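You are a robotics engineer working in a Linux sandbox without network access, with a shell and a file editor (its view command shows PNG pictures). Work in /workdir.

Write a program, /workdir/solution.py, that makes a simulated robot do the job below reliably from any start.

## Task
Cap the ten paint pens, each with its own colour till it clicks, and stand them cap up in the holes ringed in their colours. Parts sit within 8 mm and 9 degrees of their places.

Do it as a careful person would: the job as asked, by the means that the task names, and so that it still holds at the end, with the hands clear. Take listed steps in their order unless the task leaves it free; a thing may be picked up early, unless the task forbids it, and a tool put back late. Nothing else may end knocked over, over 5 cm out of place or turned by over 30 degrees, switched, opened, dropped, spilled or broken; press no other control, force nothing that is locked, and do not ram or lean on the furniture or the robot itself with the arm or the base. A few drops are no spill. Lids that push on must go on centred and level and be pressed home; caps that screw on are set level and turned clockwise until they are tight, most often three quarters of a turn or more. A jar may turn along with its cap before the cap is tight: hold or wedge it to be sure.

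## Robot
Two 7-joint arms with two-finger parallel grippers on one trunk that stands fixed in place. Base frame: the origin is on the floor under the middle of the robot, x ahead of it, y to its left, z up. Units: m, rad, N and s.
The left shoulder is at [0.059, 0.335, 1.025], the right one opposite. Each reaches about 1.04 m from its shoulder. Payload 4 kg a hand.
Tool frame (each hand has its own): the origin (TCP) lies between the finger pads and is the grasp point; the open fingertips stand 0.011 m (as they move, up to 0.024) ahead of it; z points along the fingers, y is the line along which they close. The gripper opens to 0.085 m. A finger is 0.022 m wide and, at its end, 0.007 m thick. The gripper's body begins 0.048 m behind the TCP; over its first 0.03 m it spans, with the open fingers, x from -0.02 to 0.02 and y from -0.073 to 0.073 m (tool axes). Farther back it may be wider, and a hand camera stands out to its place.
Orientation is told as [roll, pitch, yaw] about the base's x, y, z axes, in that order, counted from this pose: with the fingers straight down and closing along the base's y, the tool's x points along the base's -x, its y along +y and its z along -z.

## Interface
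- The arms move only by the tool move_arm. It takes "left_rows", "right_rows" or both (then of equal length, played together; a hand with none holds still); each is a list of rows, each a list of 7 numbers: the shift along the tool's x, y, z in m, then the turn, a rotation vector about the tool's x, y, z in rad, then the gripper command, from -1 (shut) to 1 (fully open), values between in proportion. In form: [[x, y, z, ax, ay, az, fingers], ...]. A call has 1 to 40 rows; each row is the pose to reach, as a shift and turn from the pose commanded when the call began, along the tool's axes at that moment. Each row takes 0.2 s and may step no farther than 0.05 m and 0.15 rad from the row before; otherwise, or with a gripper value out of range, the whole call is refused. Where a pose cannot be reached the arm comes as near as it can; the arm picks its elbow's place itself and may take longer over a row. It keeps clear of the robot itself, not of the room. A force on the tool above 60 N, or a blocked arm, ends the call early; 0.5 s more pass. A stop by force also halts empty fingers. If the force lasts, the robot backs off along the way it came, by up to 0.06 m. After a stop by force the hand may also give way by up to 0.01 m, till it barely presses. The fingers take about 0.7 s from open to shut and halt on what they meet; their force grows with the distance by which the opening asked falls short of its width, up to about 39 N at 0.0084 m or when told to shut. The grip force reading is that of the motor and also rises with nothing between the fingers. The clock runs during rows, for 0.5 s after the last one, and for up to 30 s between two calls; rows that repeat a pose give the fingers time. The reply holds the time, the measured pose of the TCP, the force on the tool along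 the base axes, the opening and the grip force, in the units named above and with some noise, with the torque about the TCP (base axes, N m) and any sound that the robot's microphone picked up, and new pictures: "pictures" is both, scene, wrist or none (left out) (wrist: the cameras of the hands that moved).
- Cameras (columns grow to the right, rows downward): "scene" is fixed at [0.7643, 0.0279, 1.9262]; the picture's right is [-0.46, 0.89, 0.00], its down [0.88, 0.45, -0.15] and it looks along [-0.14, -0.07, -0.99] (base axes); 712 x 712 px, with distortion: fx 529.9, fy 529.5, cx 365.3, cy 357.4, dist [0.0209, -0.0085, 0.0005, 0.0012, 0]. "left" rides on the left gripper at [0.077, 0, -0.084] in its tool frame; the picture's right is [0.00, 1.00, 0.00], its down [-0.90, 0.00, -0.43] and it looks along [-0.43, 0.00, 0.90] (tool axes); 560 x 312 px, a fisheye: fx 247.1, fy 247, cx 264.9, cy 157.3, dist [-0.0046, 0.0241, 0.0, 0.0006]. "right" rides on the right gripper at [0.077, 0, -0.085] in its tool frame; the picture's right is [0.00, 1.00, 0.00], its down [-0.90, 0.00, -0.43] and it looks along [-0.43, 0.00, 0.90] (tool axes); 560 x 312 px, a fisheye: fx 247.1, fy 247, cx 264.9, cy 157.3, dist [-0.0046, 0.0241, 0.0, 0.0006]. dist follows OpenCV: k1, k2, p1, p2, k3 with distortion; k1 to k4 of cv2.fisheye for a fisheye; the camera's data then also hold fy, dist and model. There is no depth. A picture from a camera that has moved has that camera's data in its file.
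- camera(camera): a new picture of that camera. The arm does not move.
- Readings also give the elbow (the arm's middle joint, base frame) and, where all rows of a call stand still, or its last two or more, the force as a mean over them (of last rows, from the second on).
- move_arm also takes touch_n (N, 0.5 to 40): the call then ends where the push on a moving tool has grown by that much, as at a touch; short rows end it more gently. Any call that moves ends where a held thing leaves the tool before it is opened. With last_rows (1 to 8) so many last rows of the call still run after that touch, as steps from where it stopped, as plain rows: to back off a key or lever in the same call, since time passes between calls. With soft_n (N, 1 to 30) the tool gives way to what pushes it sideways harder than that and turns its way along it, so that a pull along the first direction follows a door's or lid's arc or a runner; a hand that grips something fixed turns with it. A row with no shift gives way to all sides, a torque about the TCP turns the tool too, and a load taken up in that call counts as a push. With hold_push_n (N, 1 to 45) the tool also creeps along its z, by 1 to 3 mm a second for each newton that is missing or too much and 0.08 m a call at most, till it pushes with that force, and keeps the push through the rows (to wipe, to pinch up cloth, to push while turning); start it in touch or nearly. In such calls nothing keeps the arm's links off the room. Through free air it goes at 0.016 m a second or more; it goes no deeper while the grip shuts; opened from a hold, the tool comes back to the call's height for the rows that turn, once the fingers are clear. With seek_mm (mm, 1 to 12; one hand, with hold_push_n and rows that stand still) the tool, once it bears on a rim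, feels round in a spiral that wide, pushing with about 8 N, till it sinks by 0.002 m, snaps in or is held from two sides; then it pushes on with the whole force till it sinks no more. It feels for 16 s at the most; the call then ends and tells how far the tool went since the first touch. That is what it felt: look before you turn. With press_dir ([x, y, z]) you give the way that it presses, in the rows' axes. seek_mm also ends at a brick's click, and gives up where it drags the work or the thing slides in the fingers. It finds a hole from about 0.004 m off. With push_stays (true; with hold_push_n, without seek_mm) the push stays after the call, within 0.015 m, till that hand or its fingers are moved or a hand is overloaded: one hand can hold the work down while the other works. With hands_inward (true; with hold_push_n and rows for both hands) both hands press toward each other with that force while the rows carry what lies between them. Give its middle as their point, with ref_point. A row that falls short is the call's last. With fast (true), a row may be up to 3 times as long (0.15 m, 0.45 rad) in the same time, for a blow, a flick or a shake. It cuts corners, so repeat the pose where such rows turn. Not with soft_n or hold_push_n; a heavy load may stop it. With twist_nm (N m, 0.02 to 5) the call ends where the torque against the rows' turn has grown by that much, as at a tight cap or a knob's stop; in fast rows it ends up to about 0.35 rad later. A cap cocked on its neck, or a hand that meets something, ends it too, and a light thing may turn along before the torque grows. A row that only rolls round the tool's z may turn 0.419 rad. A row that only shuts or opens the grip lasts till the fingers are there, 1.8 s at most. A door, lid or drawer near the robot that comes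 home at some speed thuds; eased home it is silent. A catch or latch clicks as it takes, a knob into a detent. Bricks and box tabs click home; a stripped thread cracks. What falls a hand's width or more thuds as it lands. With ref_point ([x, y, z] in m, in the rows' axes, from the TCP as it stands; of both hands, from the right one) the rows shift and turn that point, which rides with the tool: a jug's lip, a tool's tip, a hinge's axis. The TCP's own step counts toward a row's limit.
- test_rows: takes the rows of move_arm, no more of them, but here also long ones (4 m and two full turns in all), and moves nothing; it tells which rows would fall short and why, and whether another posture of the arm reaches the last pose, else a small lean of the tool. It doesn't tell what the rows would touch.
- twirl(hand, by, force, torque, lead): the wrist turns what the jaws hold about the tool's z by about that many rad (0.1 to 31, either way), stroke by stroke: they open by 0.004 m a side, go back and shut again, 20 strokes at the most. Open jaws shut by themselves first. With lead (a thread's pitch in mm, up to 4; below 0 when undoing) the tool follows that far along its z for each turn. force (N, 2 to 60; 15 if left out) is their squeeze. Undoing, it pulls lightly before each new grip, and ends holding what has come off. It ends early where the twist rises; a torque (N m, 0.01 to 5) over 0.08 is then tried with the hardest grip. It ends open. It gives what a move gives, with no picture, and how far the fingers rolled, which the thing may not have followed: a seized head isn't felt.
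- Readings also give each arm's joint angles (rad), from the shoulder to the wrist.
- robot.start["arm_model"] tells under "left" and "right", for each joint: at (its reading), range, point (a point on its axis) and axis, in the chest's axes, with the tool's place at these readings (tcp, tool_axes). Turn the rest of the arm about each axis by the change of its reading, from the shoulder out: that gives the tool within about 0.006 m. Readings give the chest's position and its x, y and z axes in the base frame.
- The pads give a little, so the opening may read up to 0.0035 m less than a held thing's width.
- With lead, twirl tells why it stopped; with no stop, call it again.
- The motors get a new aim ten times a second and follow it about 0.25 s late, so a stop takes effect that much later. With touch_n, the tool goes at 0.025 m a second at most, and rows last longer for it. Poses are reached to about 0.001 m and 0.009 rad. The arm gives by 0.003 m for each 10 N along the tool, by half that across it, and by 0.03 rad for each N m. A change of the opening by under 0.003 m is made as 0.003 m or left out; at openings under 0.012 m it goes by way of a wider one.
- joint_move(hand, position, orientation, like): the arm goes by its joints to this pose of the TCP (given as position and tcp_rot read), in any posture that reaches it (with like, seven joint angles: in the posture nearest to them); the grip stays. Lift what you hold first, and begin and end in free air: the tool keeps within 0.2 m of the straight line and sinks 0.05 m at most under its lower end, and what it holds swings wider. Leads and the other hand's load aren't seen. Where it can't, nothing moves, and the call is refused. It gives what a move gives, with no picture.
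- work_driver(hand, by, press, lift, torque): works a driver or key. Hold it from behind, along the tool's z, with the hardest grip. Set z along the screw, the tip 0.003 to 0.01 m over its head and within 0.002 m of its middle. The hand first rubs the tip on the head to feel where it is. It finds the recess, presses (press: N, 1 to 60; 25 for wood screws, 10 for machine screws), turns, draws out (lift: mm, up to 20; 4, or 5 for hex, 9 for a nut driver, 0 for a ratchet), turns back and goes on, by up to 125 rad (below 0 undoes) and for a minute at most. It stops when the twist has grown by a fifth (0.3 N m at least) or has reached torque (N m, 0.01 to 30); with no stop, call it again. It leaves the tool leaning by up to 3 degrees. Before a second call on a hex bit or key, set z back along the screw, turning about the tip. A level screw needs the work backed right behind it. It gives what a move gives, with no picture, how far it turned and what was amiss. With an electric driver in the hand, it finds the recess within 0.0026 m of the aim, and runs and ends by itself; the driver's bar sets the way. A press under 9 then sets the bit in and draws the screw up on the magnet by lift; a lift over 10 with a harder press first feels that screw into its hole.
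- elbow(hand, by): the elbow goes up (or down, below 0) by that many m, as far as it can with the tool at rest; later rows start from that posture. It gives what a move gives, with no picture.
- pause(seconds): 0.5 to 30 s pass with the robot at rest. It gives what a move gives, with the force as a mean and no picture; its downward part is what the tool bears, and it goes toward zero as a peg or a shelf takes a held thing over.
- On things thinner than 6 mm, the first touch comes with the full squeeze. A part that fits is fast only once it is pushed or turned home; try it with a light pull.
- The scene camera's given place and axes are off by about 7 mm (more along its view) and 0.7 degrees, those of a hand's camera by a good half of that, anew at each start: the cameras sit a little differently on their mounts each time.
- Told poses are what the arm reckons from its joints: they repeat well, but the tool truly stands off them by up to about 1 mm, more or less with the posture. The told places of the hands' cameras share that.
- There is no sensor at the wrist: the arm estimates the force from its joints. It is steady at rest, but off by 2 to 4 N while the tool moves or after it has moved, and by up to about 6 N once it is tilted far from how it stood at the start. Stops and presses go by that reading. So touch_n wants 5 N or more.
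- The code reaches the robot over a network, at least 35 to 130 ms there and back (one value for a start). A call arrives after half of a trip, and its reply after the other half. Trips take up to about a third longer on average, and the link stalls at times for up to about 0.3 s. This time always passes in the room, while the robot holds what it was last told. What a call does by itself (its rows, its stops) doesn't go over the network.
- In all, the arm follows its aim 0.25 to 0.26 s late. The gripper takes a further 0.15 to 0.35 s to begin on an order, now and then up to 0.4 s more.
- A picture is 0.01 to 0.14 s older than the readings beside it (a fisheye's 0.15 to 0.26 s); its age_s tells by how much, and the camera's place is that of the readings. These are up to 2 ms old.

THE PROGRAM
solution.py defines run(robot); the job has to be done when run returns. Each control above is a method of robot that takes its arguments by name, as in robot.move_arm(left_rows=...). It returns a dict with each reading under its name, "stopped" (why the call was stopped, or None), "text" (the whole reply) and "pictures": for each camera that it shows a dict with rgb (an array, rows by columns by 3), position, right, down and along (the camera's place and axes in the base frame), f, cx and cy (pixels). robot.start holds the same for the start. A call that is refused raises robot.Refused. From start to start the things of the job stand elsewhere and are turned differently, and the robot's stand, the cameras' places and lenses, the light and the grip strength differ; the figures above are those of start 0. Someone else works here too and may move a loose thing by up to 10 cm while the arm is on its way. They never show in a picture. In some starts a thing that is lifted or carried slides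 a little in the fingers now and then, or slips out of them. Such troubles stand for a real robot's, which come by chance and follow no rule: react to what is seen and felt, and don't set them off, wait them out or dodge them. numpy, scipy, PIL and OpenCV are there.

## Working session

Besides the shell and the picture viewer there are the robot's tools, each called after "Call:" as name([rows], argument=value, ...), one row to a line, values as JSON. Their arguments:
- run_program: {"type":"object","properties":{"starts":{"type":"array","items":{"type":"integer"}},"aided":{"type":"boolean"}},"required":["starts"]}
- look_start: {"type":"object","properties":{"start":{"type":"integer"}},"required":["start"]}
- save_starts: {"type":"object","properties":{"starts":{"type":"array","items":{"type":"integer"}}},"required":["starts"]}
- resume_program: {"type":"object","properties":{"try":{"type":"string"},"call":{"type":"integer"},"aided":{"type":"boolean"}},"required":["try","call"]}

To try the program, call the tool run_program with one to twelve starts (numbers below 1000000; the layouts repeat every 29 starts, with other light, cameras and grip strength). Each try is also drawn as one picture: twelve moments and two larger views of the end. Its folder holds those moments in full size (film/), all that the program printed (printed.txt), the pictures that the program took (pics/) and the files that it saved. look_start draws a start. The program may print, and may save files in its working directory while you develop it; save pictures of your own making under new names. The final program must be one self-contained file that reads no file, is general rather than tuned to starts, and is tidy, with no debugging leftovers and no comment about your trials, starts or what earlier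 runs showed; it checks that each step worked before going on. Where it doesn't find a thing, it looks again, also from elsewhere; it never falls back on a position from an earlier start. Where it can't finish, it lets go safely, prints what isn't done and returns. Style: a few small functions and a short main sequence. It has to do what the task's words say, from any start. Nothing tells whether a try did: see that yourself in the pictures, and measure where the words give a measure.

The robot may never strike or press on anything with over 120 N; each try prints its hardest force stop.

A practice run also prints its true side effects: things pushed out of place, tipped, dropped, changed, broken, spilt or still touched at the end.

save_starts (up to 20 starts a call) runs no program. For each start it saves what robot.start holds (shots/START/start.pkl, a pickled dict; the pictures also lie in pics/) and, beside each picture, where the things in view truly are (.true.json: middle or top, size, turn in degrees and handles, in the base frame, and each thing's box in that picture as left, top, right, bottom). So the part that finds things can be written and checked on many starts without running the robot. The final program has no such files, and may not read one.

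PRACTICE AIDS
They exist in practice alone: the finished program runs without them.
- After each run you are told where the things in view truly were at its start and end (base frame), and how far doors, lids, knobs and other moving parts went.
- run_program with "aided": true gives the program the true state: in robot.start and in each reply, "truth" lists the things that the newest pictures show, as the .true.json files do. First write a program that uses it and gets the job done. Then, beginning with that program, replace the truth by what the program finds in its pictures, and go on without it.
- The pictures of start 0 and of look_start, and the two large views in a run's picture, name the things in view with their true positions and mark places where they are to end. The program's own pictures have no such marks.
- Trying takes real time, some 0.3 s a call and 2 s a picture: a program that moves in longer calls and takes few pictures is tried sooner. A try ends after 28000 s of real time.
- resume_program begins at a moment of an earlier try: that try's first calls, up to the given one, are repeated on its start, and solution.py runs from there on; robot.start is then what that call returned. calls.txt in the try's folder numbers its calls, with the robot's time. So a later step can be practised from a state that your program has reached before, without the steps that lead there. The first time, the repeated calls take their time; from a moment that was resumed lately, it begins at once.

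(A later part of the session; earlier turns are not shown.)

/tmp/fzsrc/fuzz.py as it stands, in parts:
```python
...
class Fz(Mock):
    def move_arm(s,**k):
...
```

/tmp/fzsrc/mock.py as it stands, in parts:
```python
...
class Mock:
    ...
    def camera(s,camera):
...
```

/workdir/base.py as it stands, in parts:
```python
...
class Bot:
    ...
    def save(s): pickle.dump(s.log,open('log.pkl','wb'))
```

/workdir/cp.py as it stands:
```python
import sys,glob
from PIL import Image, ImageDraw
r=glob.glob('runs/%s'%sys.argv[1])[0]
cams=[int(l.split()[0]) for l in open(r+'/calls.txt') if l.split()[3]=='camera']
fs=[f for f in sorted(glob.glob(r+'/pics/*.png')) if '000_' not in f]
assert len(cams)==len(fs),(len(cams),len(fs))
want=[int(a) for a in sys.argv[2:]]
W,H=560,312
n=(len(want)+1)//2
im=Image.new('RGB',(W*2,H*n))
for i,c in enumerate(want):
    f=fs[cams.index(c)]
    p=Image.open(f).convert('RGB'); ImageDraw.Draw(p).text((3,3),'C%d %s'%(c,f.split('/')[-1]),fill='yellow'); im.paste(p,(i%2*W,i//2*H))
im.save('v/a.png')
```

```bash
cd /workdir && cat > seq.py <<'E'
import sys
for s in sys.argv[1:]:
    L=[l.split() for l in open(f'runs/{s}/calls.txt')]
    print(s,''.join({'camera':f' C{l[0]}','move_arm':'m','test_rows':'t','elbow':'e','joint_move':'J'}.get(l[3],'?') for l in L))
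E
python3 seq.py 021_start122 021_start118 021_start123 018_start103
```

```text
021_start122 etm C4 C5tm C8 C9tm C12 C13tm C16 C17eetm C22 C23etm C27 C28eetm C33mmmmetm C41mmmm C46tm C49 C50mmmmmtm C58 C59mmmmmtm C67 C68mmmm C73 C74tm C77mmmmtm C84 C85mmmmmtm C93mmmmmtm C101 C102tm C105 C106tm C109 C110tm C113 C114tm C117 C118tm C121 C122tm C125 C126tm C129 C130tm C133 C134tmmmmmtmtm C145mmmmtm C152mmmmtmmmmmtm C165mmmm C170tm C173 C174mmmmmtm C182 C183mmmmmtm C191 C192mmmm C197 C198etm C202mmmmtm C209mmmmtmmmmmtm C222mmmm C227tm C230 C231mmmmmtm C239 C240mmmmmtm C248 C249mmmm C254 C255tm C258mmmmtm C265mmmm C270tm C273 C274mmmmmetm C283 C284mmmmmtm C292 C293mmmm C298 C299tm C302mmmmtm C309mmmm C314tm C317 C318mmmmmtm C326 C327mmmmmtm C335 C336mmmm C341 C342tm C345mmmmtm C352mmmm C357tm C360 C361mmmmmtm C369 C370mmmmmtm C378 C379mmmm C384 C385tm C388mmmmtm C395mmmmtmmmmmtm C408mmmm C413tm C416 C417mmmmmtm C425 C426mmmmmtm C434 C435mmmm C440 C441tm C444mmmmtm C451mmmm C456tm C459 C460mmmmmtm C468 C469mmmmmtm C477 C478mmmm C483 C484tm C487mmmmtm C494mmmm C499etm C503 C504mmmmmtm C512 C513mmmmmtm C521 C522mmmm C527 C528tm C531 C532tm C535 C536tm C539 C540tm C543 C544tm C547 C548tm C551 C552tm C555 C556tm C559 C560tm C563 C564tmtm C569 C570tm C573 C574tm C577 C578etm C582 C583tm C586 C587tm C590 C591tm C594 C595tm C598 C599tm C602 C603tmetm C609 C610tm C613 C614tm C617 C618etm C622 C623tm C626 C627tm C630 C631tm C634 C635tm C638 C639tm C642 C643etmtm
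021_start118 tm C3 C4tm C7 C8tm C11 C12tm C15 C16tm C19 C20eetm C25 C26etm C30mmmmetm C38mmmmtmmmmmtm C51mmmm C56tm C59 C60mmmmmtm C68 C69mmmmmtm C77 C78mmmm C83 C84tm C87mmmmtm C94mmmm C99tm C102 C103mmmmmmmtm C113 C114mmmmmtm C122 C123mmmm C128 C129tm C132mmmmtm C139mmmm C144tm C147 C148mmmmmtm C156 C157mmmmmtm C165 C166mmmm C171 C172tm C175mmmmtm C182 C183mmmmmtm C191mmmm C196tm C199 C200mmmmmtm C208 C209mmmmmtm C217 C218mmmm C223 C224tm C227mmmmtm C234mmmmmtm C242 C243tm C246 C247tm C250 C251tm C254mmmm C259tm C262 C263mmmmmtm C271 C272mmmmmtm C280 C281mmmm C286 C287tm C290mmmmtm C297mmmmtmmmmmtm C310mmmm C315tm C318 C319mmmmmtm C327 C328mmmmmtm C336 C337mmmm C342 C343etm C347mmmmtm C354mmmmtmmmmmtm C367mmmm C372tm C375 C376mmmmmtm C384 C385mmmmmtm C393 C394mmmm C399 C400tm C403mmmmtm C410mmmm C415tm C418 C419mmmmmtm C427 C428mmmmmtm C436 C437mmmm C442 C443tm C446mmmmtm C453mmmmtmmmmmtm C466mmmm C471etm C475 C476mmmmmtm C484 C485mmmmmtm C493 C494mmmm C499 C500tm C503mmmmtm C510mmmmtmmmmmtm C523mmmm C528tm C531 C532mmmmmtm C540 C541mmmmmtm C549 C550mmmm C555 C556tm
021_start123 etm C4 C5tm C8 C9tm C12 C13tm C16 C17tm C20 C21eetm C26 C27etm C31mmmmtm C38mmmmtmmmmmtm C51mmmm C56etm C60 C61mmmmmtm C69 C70mmmmmtm C78 C79mmmm C84 C85tm C88mmmmtm C95 C96mmmmmtm C104mmmm C109tm C112 C113mmmmmtm C121 C122mmmmmtm C130 C131mmmm C136 C137tm C140mmmmetm C148mmmm C153tm C156 C157mmmmmmmetm C168 C169mmmmmtm C177 C178mmmm C183 C184tm C187mmmmtm C194mmmm C199tm C202 C203mmmmmtm C211 C212mmmmmtm C220 C221mmmm C226 C227tm C230tm C233mmmmtm C240mmmmtmmmmmtm C253mmmm C258etm C262 C263mmmmmtm C271 C272mmmmmtm C280 C281mmmm C286 C287tm C290mmmmetm C298mmmm C303tm C306 C307mmmmmtm C315 C316mmmmmtm C324 C325mmmm C330 C331tm C334mmmmtm C341mmmm C346etm C350 C351mmmmmtm C359 C360mmmmmtm C368 C369mmmtm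 C375 C376mmmetm C383 C384mmmm C389 C390tm C393mmmmtm C400mmmmtmmmmmtm C413mmmm C418etm C422 C423mmmmmmmmtm C434 C435mmmmmtm C443 C444mmmmmtm C452 C453mmmm C458 C459tm C462mmmmtm C469mmmm C474tm C477 C478mmmmmtm C486 C487mmmmmtm C495 C496mmmm C501 C502tm C505mmmmetm C513mmmm C518tm C521 C522mmmmmtm C530 C531mmmmmtm C539 C540mmmm C545 C546etm
018_start103 etm C4 C5tm C8 C9tm C12 C13tm C16 C17tm C20 C21eetm C26 C27etm C31mmmmtm C38mmmm C43tm C46 C47mmmmmmmtm C57 C58mmmmmtm C66 C67mmmm C72 C73tm C76mmmmtm C83mmmm C88tm C91 C92mmmmmtm C100 C101mmmmmtm C109 C110mmmm C115 C116tm C119mmmmtm C126mmmm C131tm C134 C135mmmmmmmtm C145 C146mmmmmtm C154 C155mmmm C160 C161tm C164mmmmtm C171mmmm C176etm C180 C181mmmmmtm C189 C190mmmmmtm C198 C199mmmm C204 C205etm C209mmmmtm C216mmmmtmmmmmtm C229mmmm C234tm C237 C238mmmmmtm C246 C247mmmmmtm C255 C256mmmm C261 C262tm C265mmmmtm C272mmmmtmmmmmtm C285mmmm C290tm C293 C294mmmmmtm C302 C303mmmmmtm C311 C312mmmm C317 C318tm C321mmmmetm C329mmmmtmmmmmtm C342mmmm C347tm C350 C351mmmmmtm C359 C360mmmmmetm C369 C370mmmm C375 C376tm C379mmmmtm C386mmmm C391tm C394 C395mmmmmtm C403 C404mmmmmtm C412 C413mmmm C418 C419tm C422mmmmtm C429mmmm C434etm C438 C439mmmmmtm C447 C448mmmmmtm C456 C457mmmm C462 C463tm C466mmmmtm C473mmmtm C479 C480tm C483 C484tm C487 C488tm C491mmmmtmmmmmtm C504mmmm C509tm C512 C513mmmmmtm C521 C522mmmmmtm C530 C531mmmm C536 C537tm
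```

```bash
cd /workdir && sed -n 90,100p runs/021_start122/calls.txt; sed -n 232,241p runs/021_start118/calls.txt; sed -n 471,478p runs/018_start103/calls.txt; python3 cp.py 021_start122 8 93 101 105; cp v/a.png v/b.png;  python3 cp.py 021_start118 234 254 242 246; cp v/a.png v/c.png; python3 cp.py 018_start103 473 491; python3 -c "
from PIL import Image
ims=[Image.open('v/%s.png'%n) for n in 'bca']
o=Image.new('RGB',(1120,sum(i.height for i in ims)));y=0
for i in ims: o.paste(i,(0,y)); y+=i.height
o.save('v/a.png')"
```

```text
90 162.9 s move_arm
91 163.1 s test_rows
92 167.0 s move_arm
93 167.1 s camera
94 168.9 s move_arm
95 170.6 s move_arm
96 172.2 s move_arm
97 173.8 s move_arm
98 174.9 s move_arm
99 175.1 s test_rows
100 179.2 s move_arm
232 370.3 s test_rows
233 373.4 s move_arm
234 373.5 s camera
235 375.2 s move_arm
236 376.7 s move_arm
237 378.2 s move_arm
238 379.6 s move_arm
239 380.7 s move_arm
240 380.9 s test_rows
241 384.1 s move_arm
471 763.8 s test_rows
472 767.9 s move_arm
473 768.0 s camera
474 769.9 s move_arm
475 771.6 s move_arm
476 772.6 s move_arm
477 772.8 s test_rows
478 776.8 s move_arm
```

View /workdir/v/a.png

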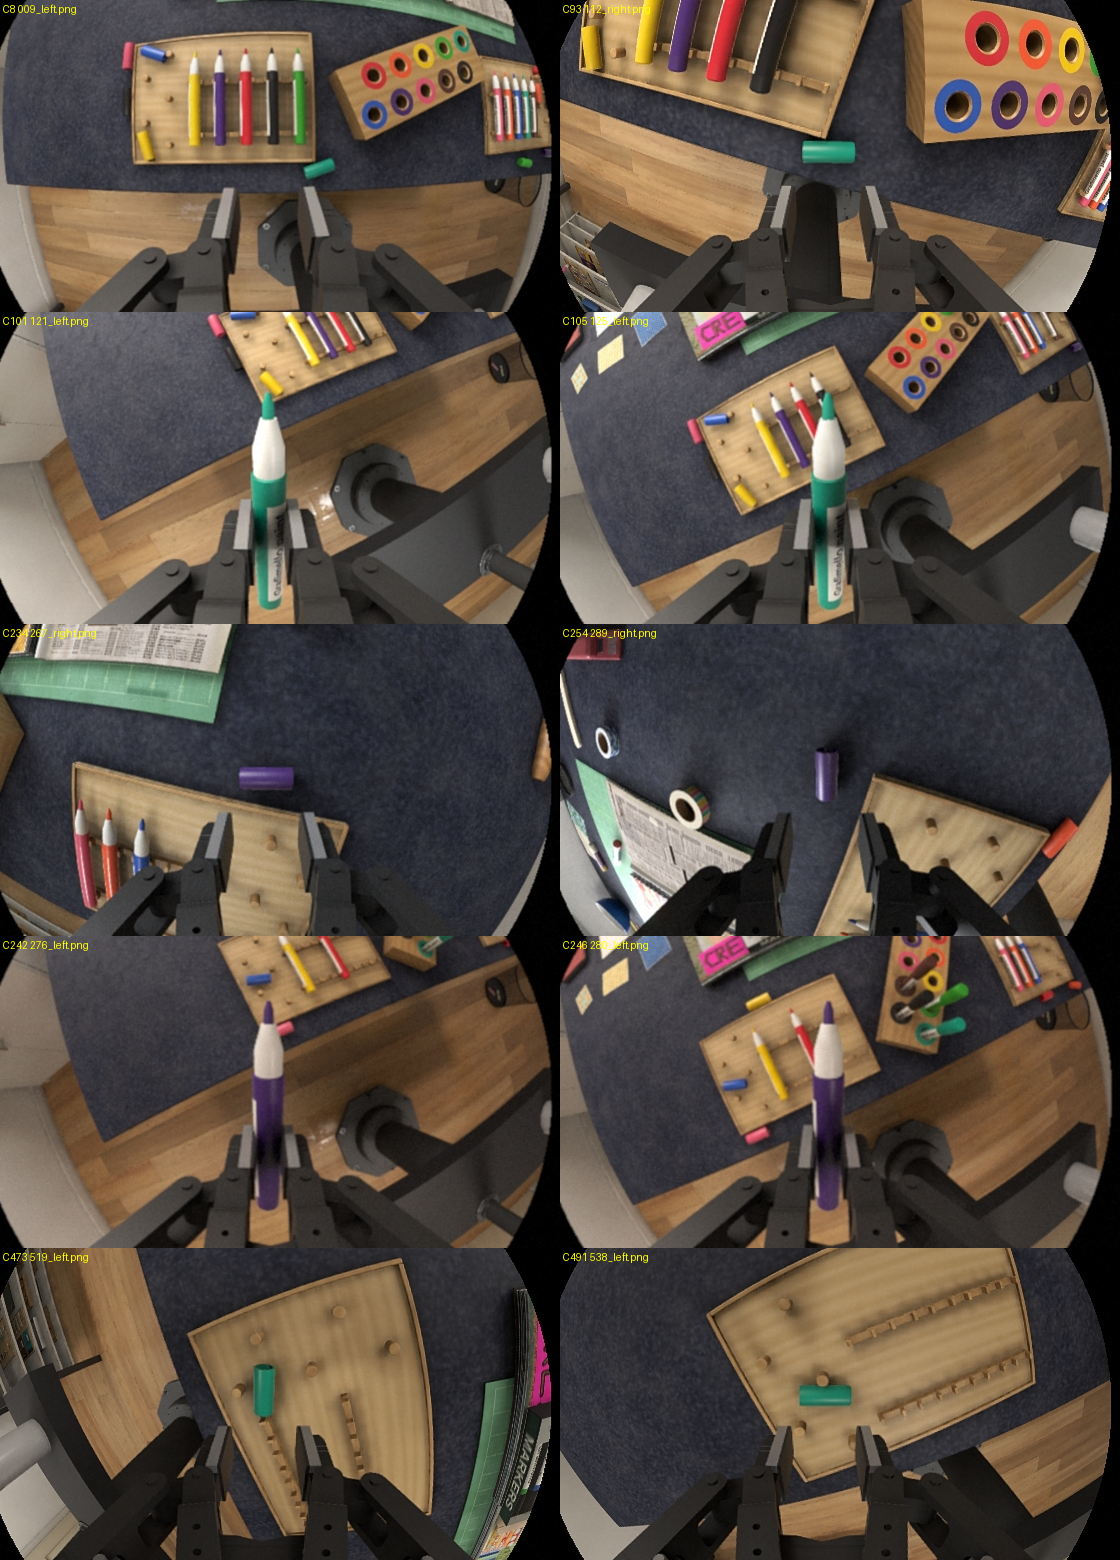

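```bash
cd /workdir && cat > solution.py <<'E'
import numpy as np, cv2
def rep(r,tag):
    print(tag,[(k,np.round(r[k],4).tolist()) for k in ('time','right_position','right_tcp_rot','right_grip_width','right_grasp_force','right_contact_force') if k in r], r.get('stopped'), r.get('heard'))
def look(robot,tag):
    r=robot.camera(camera='right'); cv2.imwrite(f'p_{tag}.png',r['pictures']['right']['rgb'][...,::-1])
    print('  ',[(t['centre'],t.get('yaw'),t.get('tilt')) for t in r.get('truth',[]) if t['name']=='teal pen cap'])
def run(robot):
    rep(robot.start,'start'); look(robot,'0')
    for i,w in enumerate((0.044,0.040,0.037,0.033,0.0)):
        r=robot.move_arm(right_rows=[[0,0,0,0,0,0,w/0.0425-1]]); rep(r,w); look(robot,i+1)
E
grep -h -A5 "grip .* cap .*open [45]" runs/01[3-7]*/log.txt runs/020*/log.txt | grep "grip \|mv 1 [lr]\*" | sed 's/q\[[^]]*\]//g; s/array//; s/  */ /g' | awk '/grip/{printf "\n%s",$0; next} {for(i=1;i<=NF;i++) if($i~/^w[0-9]/) printf " %s",$i}' | cut -c1-130 | sed 's/^ *[0-9]* [0-9.]* c[0-9]* p[0-9]* //' | head -70
```

```text
grip left pink cap cost 0.4 [ 4.5 16.1 -0. ] tilt 1 open 46.4
grip right purple cap cost 0.5 [ 5.5 16.4 -0. ] tilt 2 open 46.3
grip right orange cap cost 0.5 [-5.9 15.7 -0. ] tilt 4 open 46.3
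grip left blue cap cost 0.3 [-2.4 16.1 -0. ] tilt 1 open 46.4
grip left black cap cost 0.3 [ 0. 16. -0.] tilt 0 open 51.5
grip right red cap cost 0.3 [-0. 16. -0.] tilt 1 open 48.4
grip right green cap cost 0.4 [-1.7 15.8 -0. ] tilt 11 open 46.4
grip right brown cap cost 0.7 [ 5.6 15.1 -0. ] tilt 12 open 45.9
grip right red cap cost 0.3 [-0. 16. -0.] tilt 4 open 46.8
grip right purple cap cost 0.5 [ 0.4 16.9 -0. ] tilt 17 open 51.5
grip right green cap cost 1.2 [ 6.7 20.8 -0. ] tilt 22 open 45.5
grip right green cap cost 1.2 [ 3.6 15.8 -0. ] tilt 17 open 46.4
grip right purple cap cost 0.4 [ 0.3 16.4 -0. ] tilt 13 open 48.8
grip left pink cap cost 0.4 [ 3.7 16.1 -0. ] tilt 1 open 46.4
grip left yellow cap cost 0.5 [-4.5 15.3 -0. ] tilt 11 open 46.3
grip left yellow cap cost 0.8 [ 0.7 17.8 -0. ] tilt 23 open 51.5
grip right red cap cost 0.5 [ 6.2 16.1 -0. ] tilt 0 open 46.3
grip left blue cap cost 0.9 [ 0.6 18.5 -0. ] tilt 6 open 45.5
grip right green cap cost 0.5 [ 6.5 16.1 -0. ] tilt 0 open 46.3
grip left pink cap cost 0.5 [ 6.1 16.1 -0. ] tilt 1 open 46.3
grip left black cap cost 0.5 [ 2.5 17.5 -0. ] tilt 13 open 46.0
grip right purple cap cost 0.3 [-0. 16. -0.] tilt 0 open 46.0
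grip left yellow cap cost 0.4 [-4.8 15.8 -0. ] tilt 4 open 46.3
grip left blue cap cost 0.5 [-2.2 17.4 -0. ] tilt 15 open 46.2
grip right brown cap cost 3.4 [-0.2 21.5 -0. ] tilt 3 open 45.5
grip right red cap cost 0.5 [-5.2 15.7 -0. ] tilt 5 open 46.3
grip right red cap cost 0.5 [ 6.4 16.1 -0. ] tilt 1 open 46.3
grip left pink cap cost 0.8 [-5.2 19.1 -0. ] tilt 16 open 45.9
grip left pink cap cost 0.5 [ 6.3 16.1 -0. ] tilt 1 open 46.3
grip right orange cap cost 0.4 [-4.4 15.9 -0. ] tilt 4 open 46.3
grip left teal cap cost 0.5 [ 5.9 16.1 -0. ] tilt 1 open 46.3
grip left black cap cost 0.5 [-5.2 15.7 -0. ] tilt 4 open 46.3
grip right green cap cost 0.4 [-2.5 15.8 -0. ] tilt 14 open 46.4
grip right orange cap cost 0.3 [ 3. 16.1 -0. ] tilt 1 open 46.4
grip right green cap cost 0.4 [-4.1 16. -0. ] tilt 1 open 46.4
grip right orange cap cost 0.5 [-5.9 15.6 -0. ] tilt 4 open 46.3
grip right red cap cost 0.5 [ 6.3 16. -0. ] tilt 0 open 46.3
grip left yellow cap cost 0.5 [-4.6 15.2 -0. ] tilt 11 open 46.3
grip right green cap cost 1.2 [ 3.8 15.7 -0. ] tilt 17 open 46.4
grip right red cap cost 0.5 [ 5.7 16. -0. ] tilt 0 open 46.3
grip right red cap cost 0.4 [ 4.3 16.4 -0. ] tilt 3 open 46.4
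grip right green cap cost 0.3 [-0. 16. -0.] tilt 4 open 46.9
grip left teal cap cost 0.3 [-0. 16. -0.] tilt 1 open 46.8
grip right green cap cost 0.6 [ 7.3 16. -0. ] tilt 0 open 46.1
grip left teal cap cost 0.5 [ 6. 16.1 -0. ] tilt 1 open 46.3
grip right orange cap cost 0.4 [-4.3 15.9 -0. ] tilt 3 open 46.3
grip left teal cap cost 0.5 [ 6. 16.1 -0. ] tilt 1 open 46.3
grip right green cap cost 0.4 [-3.9 15.9 -0. ] tilt 2 open 46.4
grip right orange cap cost 0.3 [ 2.6 16.1 -0. ] tilt 1 open 46.4
grip left teal cap cost 0.3 [-2.2 16.1 -0. ] tilt 0 open 46.4
grip right green cap cost 0.6 [ 7.1 16.1 -0. ] tilt 0 open 46.3
grip right purple cap cost 0.4 [-4.5 15.8 -0. ] tilt 4 open 46.3
grip right teal cap cost 0.5 [ 5.9 16.5 -0. ] tilt 4 open 46.3
grip left black cap cost 0.3 [ 0. 16. -0.] tilt 2 open 47.3
grip right orange cap cost 0.6 [ 0.4 16.8 -0. ] tilt 16 open 45.8
grip right red cap cost 0.4 [ 3.8 16.1 -0. ] tilt 1 open 46.4
grip left blue cap cost 0.9 [ 4. 15.5 -0. ] tilt 15 open 46.4
grip left black cap cost 0.7 [-6.7 16.1 -0. ] tilt 1 open 46.2
grip right brown cap cost 0.9 [-7.4 16.7 -0. ] tilt 5 open 45.6
grip left black cap cost 0.4 [-4.4 16.3 -0. ] tilt 3 open 46.4
grip left yellow cap cost 0.4 [ 4. 16.2 -0. ] tilt 2 open 46.4
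grip right red cap cost 0.5 [-2.5 17.6 -0. ] tilt 15 open 46.2
grip right red cap cost 0.5 [ 6.5 15.9 -0. ] tilt 2 open 46.3
grip right brown cap cost 0.3 [-0. 16. -0.] tilt 5 open 48.0
grip right purple cap cost 0.7 [-7.4 16.7 -0. ] tilt 4 open 45.9
grip right red cap cost 0.5 [-5.9 16.5 -0. ] tilt 3 open 46.3
grip right green cap cost 0.3 [-0. 16. -0.] tilt 1 open 47.1
grip right red cap cost 0.5 [-5.5 16. -0. ] tilt 0 open 46.3
grip right brown cap cost 0.4 [-4.6 15.7 -0. ] tilt 4 open 46.4
```

Call:
resume_program(try="021_start122", call=95, aided=true)

```text
start 122: the program ran to its end; ended at 178 s after 11 calls; force stops 0; side effects: pen teal cap on the floor; pen teal is still touched; picture: runs/022_start122/film.png
truly, at the start (base frame, m): pen stand middle [0.609, -0.042, 0.781], turned -66.0 degrees; red paint pen middle [0.573, 0.205, 0.781], turned -90.0 degrees; orange paint pen middle [0.582, -0.27, 0.781], turned -86.0 degrees; yellow paint pen middle [0.573, 0.273, 0.781], turned -90.0 degrees; green paint pen middle [0.573, 0.137, 0.781], turned -90.0 degrees; teal paint pen middle [0.587, -0.338, 0.781], turned -86.0 degrees; blue paint pen middle [0.585, -0.304, 0.781], turned -86.0 degrees; purple paint pen middle [0.573, 0.239, 0.781], turned -90.0 degrees; pink paint pen middle [0.58, -0.236, 0.781], turned -86.0 degrees; brown paint pen middle [0.589, -0.372, 0.781], turned -86.0 degrees; black paint pen middle [0.573, 0.171, 0.781], turned -90.0 degrees; red pen cap middle [0.672, -0.41, 0.786], turned -163.0 degrees; orange pen cap middle [0.622, -0.404, 0.774], turned -86.0 degrees; yellow pen cap middle [0.511, 0.349, 0.774], turned -73.0 degrees; green pen cap middle [0.473, -0.358, 0.768], turned 174.0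 degrees; teal pen cap middle [0.475, 0.109, 0.768], turned 17.0 degrees
truly, at the end (base frame, m): pen stand middle [0.609, -0.042, 0.781], turned -66.0 degrees; red paint pen middle [0.573, 0.205, 0.781], turned -90.0 degrees; orange paint pen middle [0.582, -0.271, 0.781], turned -86.0 degrees; yellow paint pen middle [0.573, 0.273, 0.781], turned -90.0 degrees; green paint pen middle [0.654, -0.084, 0.834], turned -139.0 degrees; teal paint pen middle [0.616, 0.421, 0.884], turned 74.0 degrees; blue paint pen middle [0.585, -0.305, 0.781], turned -86.0 degrees; purple paint pen middle [0.573, 0.239, 0.781], turned -90.0 degrees; pink paint pen middle [0.58, -0.237, 0.781], turned -86.0 degrees; brown paint pen middle [0.59, -0.373, 0.781], turned -86.0 degrees; black paint pen middle [0.573, 0.171, 0.781], turned -90.0 degrees; red pen cap middle [0.672, -0.411, 0.786], turned -163.0 degrees; orange pen cap middle [0.622, -0.405, 0.774], turned -86.0 degrees; yellow pen cap middle [0.511, 0.349, 0.774], turned -73.0 degrees; green pen cap middle [0.654, -0.084, 0.885], turned 138.0 degrees; teal pen cap middle [0.807, -0.088, 0.008], turned 146.0 degrees
start [('time', 170.6), ('right_position', [0.4751, 0.1078, 0.785]), ('right_tcp_rot', [0.0, 0.005, -2.848]), ('right_grip_width', 0.0475), ('right_grasp_force', 0.0), ('right_contact_force', [-0.6, -0.6, -0.4])] None None
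   [([0.421, 0.09, 0.719], 119.0, 45)]
0.044 [('time', 172.0), ('right_position', [0.4751, 0.1077, 0.785]), ('right_tcp_rot', [0.0, 0.004, -2.85]), ('right_grip_width', 0.0445), ('right_grasp_force', 0.1), ('right_contact_force', [-0.8, -0.5, -0.4])] None thud, thud, thud, thud
   [([0.807, -0.088, 0.008], 146.0, 90)]
0.04 [('time', 173.4), ('right_position', [0.4751, 0.1077, 0.785]), ('right_tcp_rot', [0.0, 0.004, -2.85]), ('right_grip_width', 0.0403), ('right_grasp_force', 0.0), ('right_contact_force', [-0.6, -0.6, -0.3])] None None
   [([0.807, -0.088, 0.008], 146.0, 90)]
0.037 [('time', 174.9), ('right_position', [0.4751, 0.1077, 0.785]), ('right_tcp_rot', [0.0, 0.004, -2.85]), ('right_grip_width', 0.0376), ('right_grasp_force', 0.1), ('right_contact_force', [-0.6, -0.5, -0.3])] None None
   [([0.807, -0.088, 0.008], 146.0, 90)]
0.033 [('time', 176.3), ('right_position', [0.4751, 0.1077, 0.785]), ('right_tcp_rot', [0.0, 0.004, -2.85]), ('right_grip_width', 0.0337), ('right_grasp_force', 0.2), ('right_contact_force', [-0.7, -0.5, -0.4])] None None
   [([0.807, -0.088, 0.008], 146.0, 90)]
0.0 [('time', 177.9), ('right_position', [0.4751, 0.1077, 0.785]), ('right_tcp_rot', [0.0, 0.004, -2.85]), ('right_grip_width', 0.0), ('right_grasp_force', 22.7), ('right_contact_force', [-0.7, -0.5, -0.3])] None None
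   [([0.807, -0.088, 0.008], 146.0, 90)]
```

```bash
cd /workdir && md5sum sol.py final_v7.py && ls runs | tail -3 && cat > solution.py <<'E'
import numpy as np, cv2
def rep(r,tag):
    print(tag,[np.round(r[k],4).tolist() for k in ('time','right_position','right_grip_width','right_contact_force') if k in r], r.get('stopped'), r.get('heard'))
def look(robot,tag):
    r=robot.camera(camera='right'); cv2.imwrite(f'p_{tag}.png',r['pictures']['right']['rgb'][...,::-1])
    print('  ',[(t['centre'],t.get('yaw'),t.get('tilt')) for t in r.get('truth',[]) if t['name']=='teal pen cap'])
def run(robot):
    rep(robot.start,'start'); look(robot,'0'); g=0.0463/0.0425-1
    for i,z in enumerate((0.006,0.004,0.004,0.004,0.004)):
        r=robot.move_arm(right_rows=[[0,0,z,0,0,0,g]],touch_n=8); rep(r,z); look(robot,i+1)
E
```

```text
247d71fec3c2303e612968bb29810f85  sol.py
247d71fec3c2303e612968bb29810f85  final_v7.py
021_start122
021_start123
022_start122
```

Call:
resume_program(try="021_start122", call=94, aided=true)

```text
start 122: the program ran to its end; ended at 175 s after 11 calls; force stops 0; side effects: pen teal is still touched; picture: runs/023_start122/film.png
truly, at the start (base frame, m): pen stand middle [0.609, -0.042, 0.781], turned -66.0 degrees; red paint pen middle [0.573, 0.205, 0.781], turned -90.0 degrees; orange paint pen middle [0.582, -0.27, 0.781], turned -86.0 degrees; yellow paint pen middle [0.573, 0.273, 0.781], turned -90.0 degrees; green paint pen middle [0.573, 0.137, 0.781], turned -90.0 degrees; teal paint pen middle [0.587, -0.338, 0.781], turned -86.0 degrees; blue paint pen middle [0.585, -0.304, 0.781], turned -86.0 degrees; purple paint pen middle [0.573, 0.239, 0.781], turned -90.0 degrees; pink paint pen middle [0.58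, -0.236, 0.781], turned -86.0 degrees; brown paint pen middle [0.589, -0.372, 0.781], turned -86.0 degrees; black paint pen middle [0.573, 0.171, 0.781], turned -90.0 degrees; red pen cap middle [0.672, -0.41, 0.786], turned -163.0 degrees; orange pen cap middle [0.622, -0.404, 0.774], turned -86.0 degrees; yellow pen cap middle [0.511, 0.349, 0.774], turned -73.0 degrees; green pen cap middle [0.473, -0.358, 0.768], turned 174.0 degrees; teal pen cap middle [0.475, 0.109, 0.768], turned 17.0 degrees
truly, at the end (base frame, m): pen stand middle [0.609, -0.042, 0.781], turned -66.0 degrees; red paint pen middle [0.573, 0.205, 0.781], turned -90.0 degrees; orange paint pen middle [0.582, -0.271, 0.781], turned -86.0 degrees; yellow paint pen middle [0.573, 0.273, 0.781], turned -90.0 degrees; green paint pen middle [0.654, -0.084, 0.834], turned -139.0 degrees; teal paint pen middle [0.616, 0.421, 0.884], turned 74.0 degrees; blue paint pen middle [0.585, -0.305, 0.781], turned -86.0 degrees; purple paint pen middle [0.573, 0.239, 0.781], turned -90.0 degrees; pink paint pen middle [0.58, -0.237, 0.781], turned -86.0 degrees; brown paint pen middle [0.59, -0.373, 0.781], turned -86.0 degrees; black paint pen middle [0.573, 0.171, 0.781], turned -90.0 degrees; red pen cap middle [0.672, -0.411, 0.786], turned -163.0 degrees; orange pen cap middle [0.622, -0.405, 0.774], turned -86.0 degrees; yellow pen cap middle [0.511, 0.349, 0.774], turned -73.0 degrees; green pen cap middle [0.654, -0.084, 0.885], turned 138.0 degrees; teal pen cap middle [0.46, 0.078, 0.768], turned -163.0 degrees
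start [168.9, [0.4744, 0.1078, 0.8068], 0.0475, [-0.3, 1.0, 0.6]] None None
   [([0.466, 0.08, 0.768], 17.0, 90)]
0.006 [169.9, [0.4743, 0.1083, 0.8005], 0.0475, [0.3, 0.2, 0.7]] None None
   [([0.466, 0.08, 0.768], 17.0, 90)]
0.004 [170.9, [0.4738, 0.1078, 0.7963], 0.0475, [-0.5, -1.1, 0.5]] None None
   [([0.466, 0.08, 0.768], 17.0, 90)]
0.004 [171.9, [0.4747, 0.1084, 0.7945], 0.0475, [0.8, 0.7, 2.9]] None None
   [([0.466, 0.08, 0.768], 17.0, 90)]
0.004 [172.9, [0.477, 0.1091, 0.7935], 0.0481, [1.1, 0.8, 5.7]] None None
   [([0.468, 0.081, 0.768], 17.0, 90)]
0.004 [174.6, [0.4742, 0.1071, 0.7837], 0.0475, [0.2, -0.1, -0.5]] None None
   [([0.46, 0.078, 0.768], -163.0, 90)]
```

```bash
cd /workdir && cp final_v7.py solution.py && python3 cp.py 021_start123 359 360 368 369 375 376 383 384; sed -n 366,390p runs/021_start123/calls.txt | tr '\n' ';'; grep -c "missed its hole" runs/01[3-9]*/printed.txt runs/02*/printed.txt | grep -v ":0"
```

```text
366 570.9 s test_rows;367 574.9 s move_arm;368 575.1 s camera;369 575.3 s camera;370 578.6 s move_arm;371 580.1 s move_arm;372 581.4 s move_arm;373 581.6 s test_rows;374 584.6 s move_arm;375 584.7 s camera;376 585.0 s camera;377 587.9 s move_arm;378 589.4 s move_arm;379 590.6 s move_arm;380 592.5 s elbow;381 592.7 s test_rows;382 596.5 s move_arm;383 596.6 s camera;384 596.8 s camera;385 599.9 s move_arm;386 602.7 s move_arm;387 603.9 s move_arm;388 605.1 s move_arm;389 605.2 s camera;390 605.5 s camera;runs/014_start3/printed.txt:2
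runs/016_start30/printed.txt:1
runs/016_start36/printed.txt:2
runs/021_start123/printed.txt:2
```

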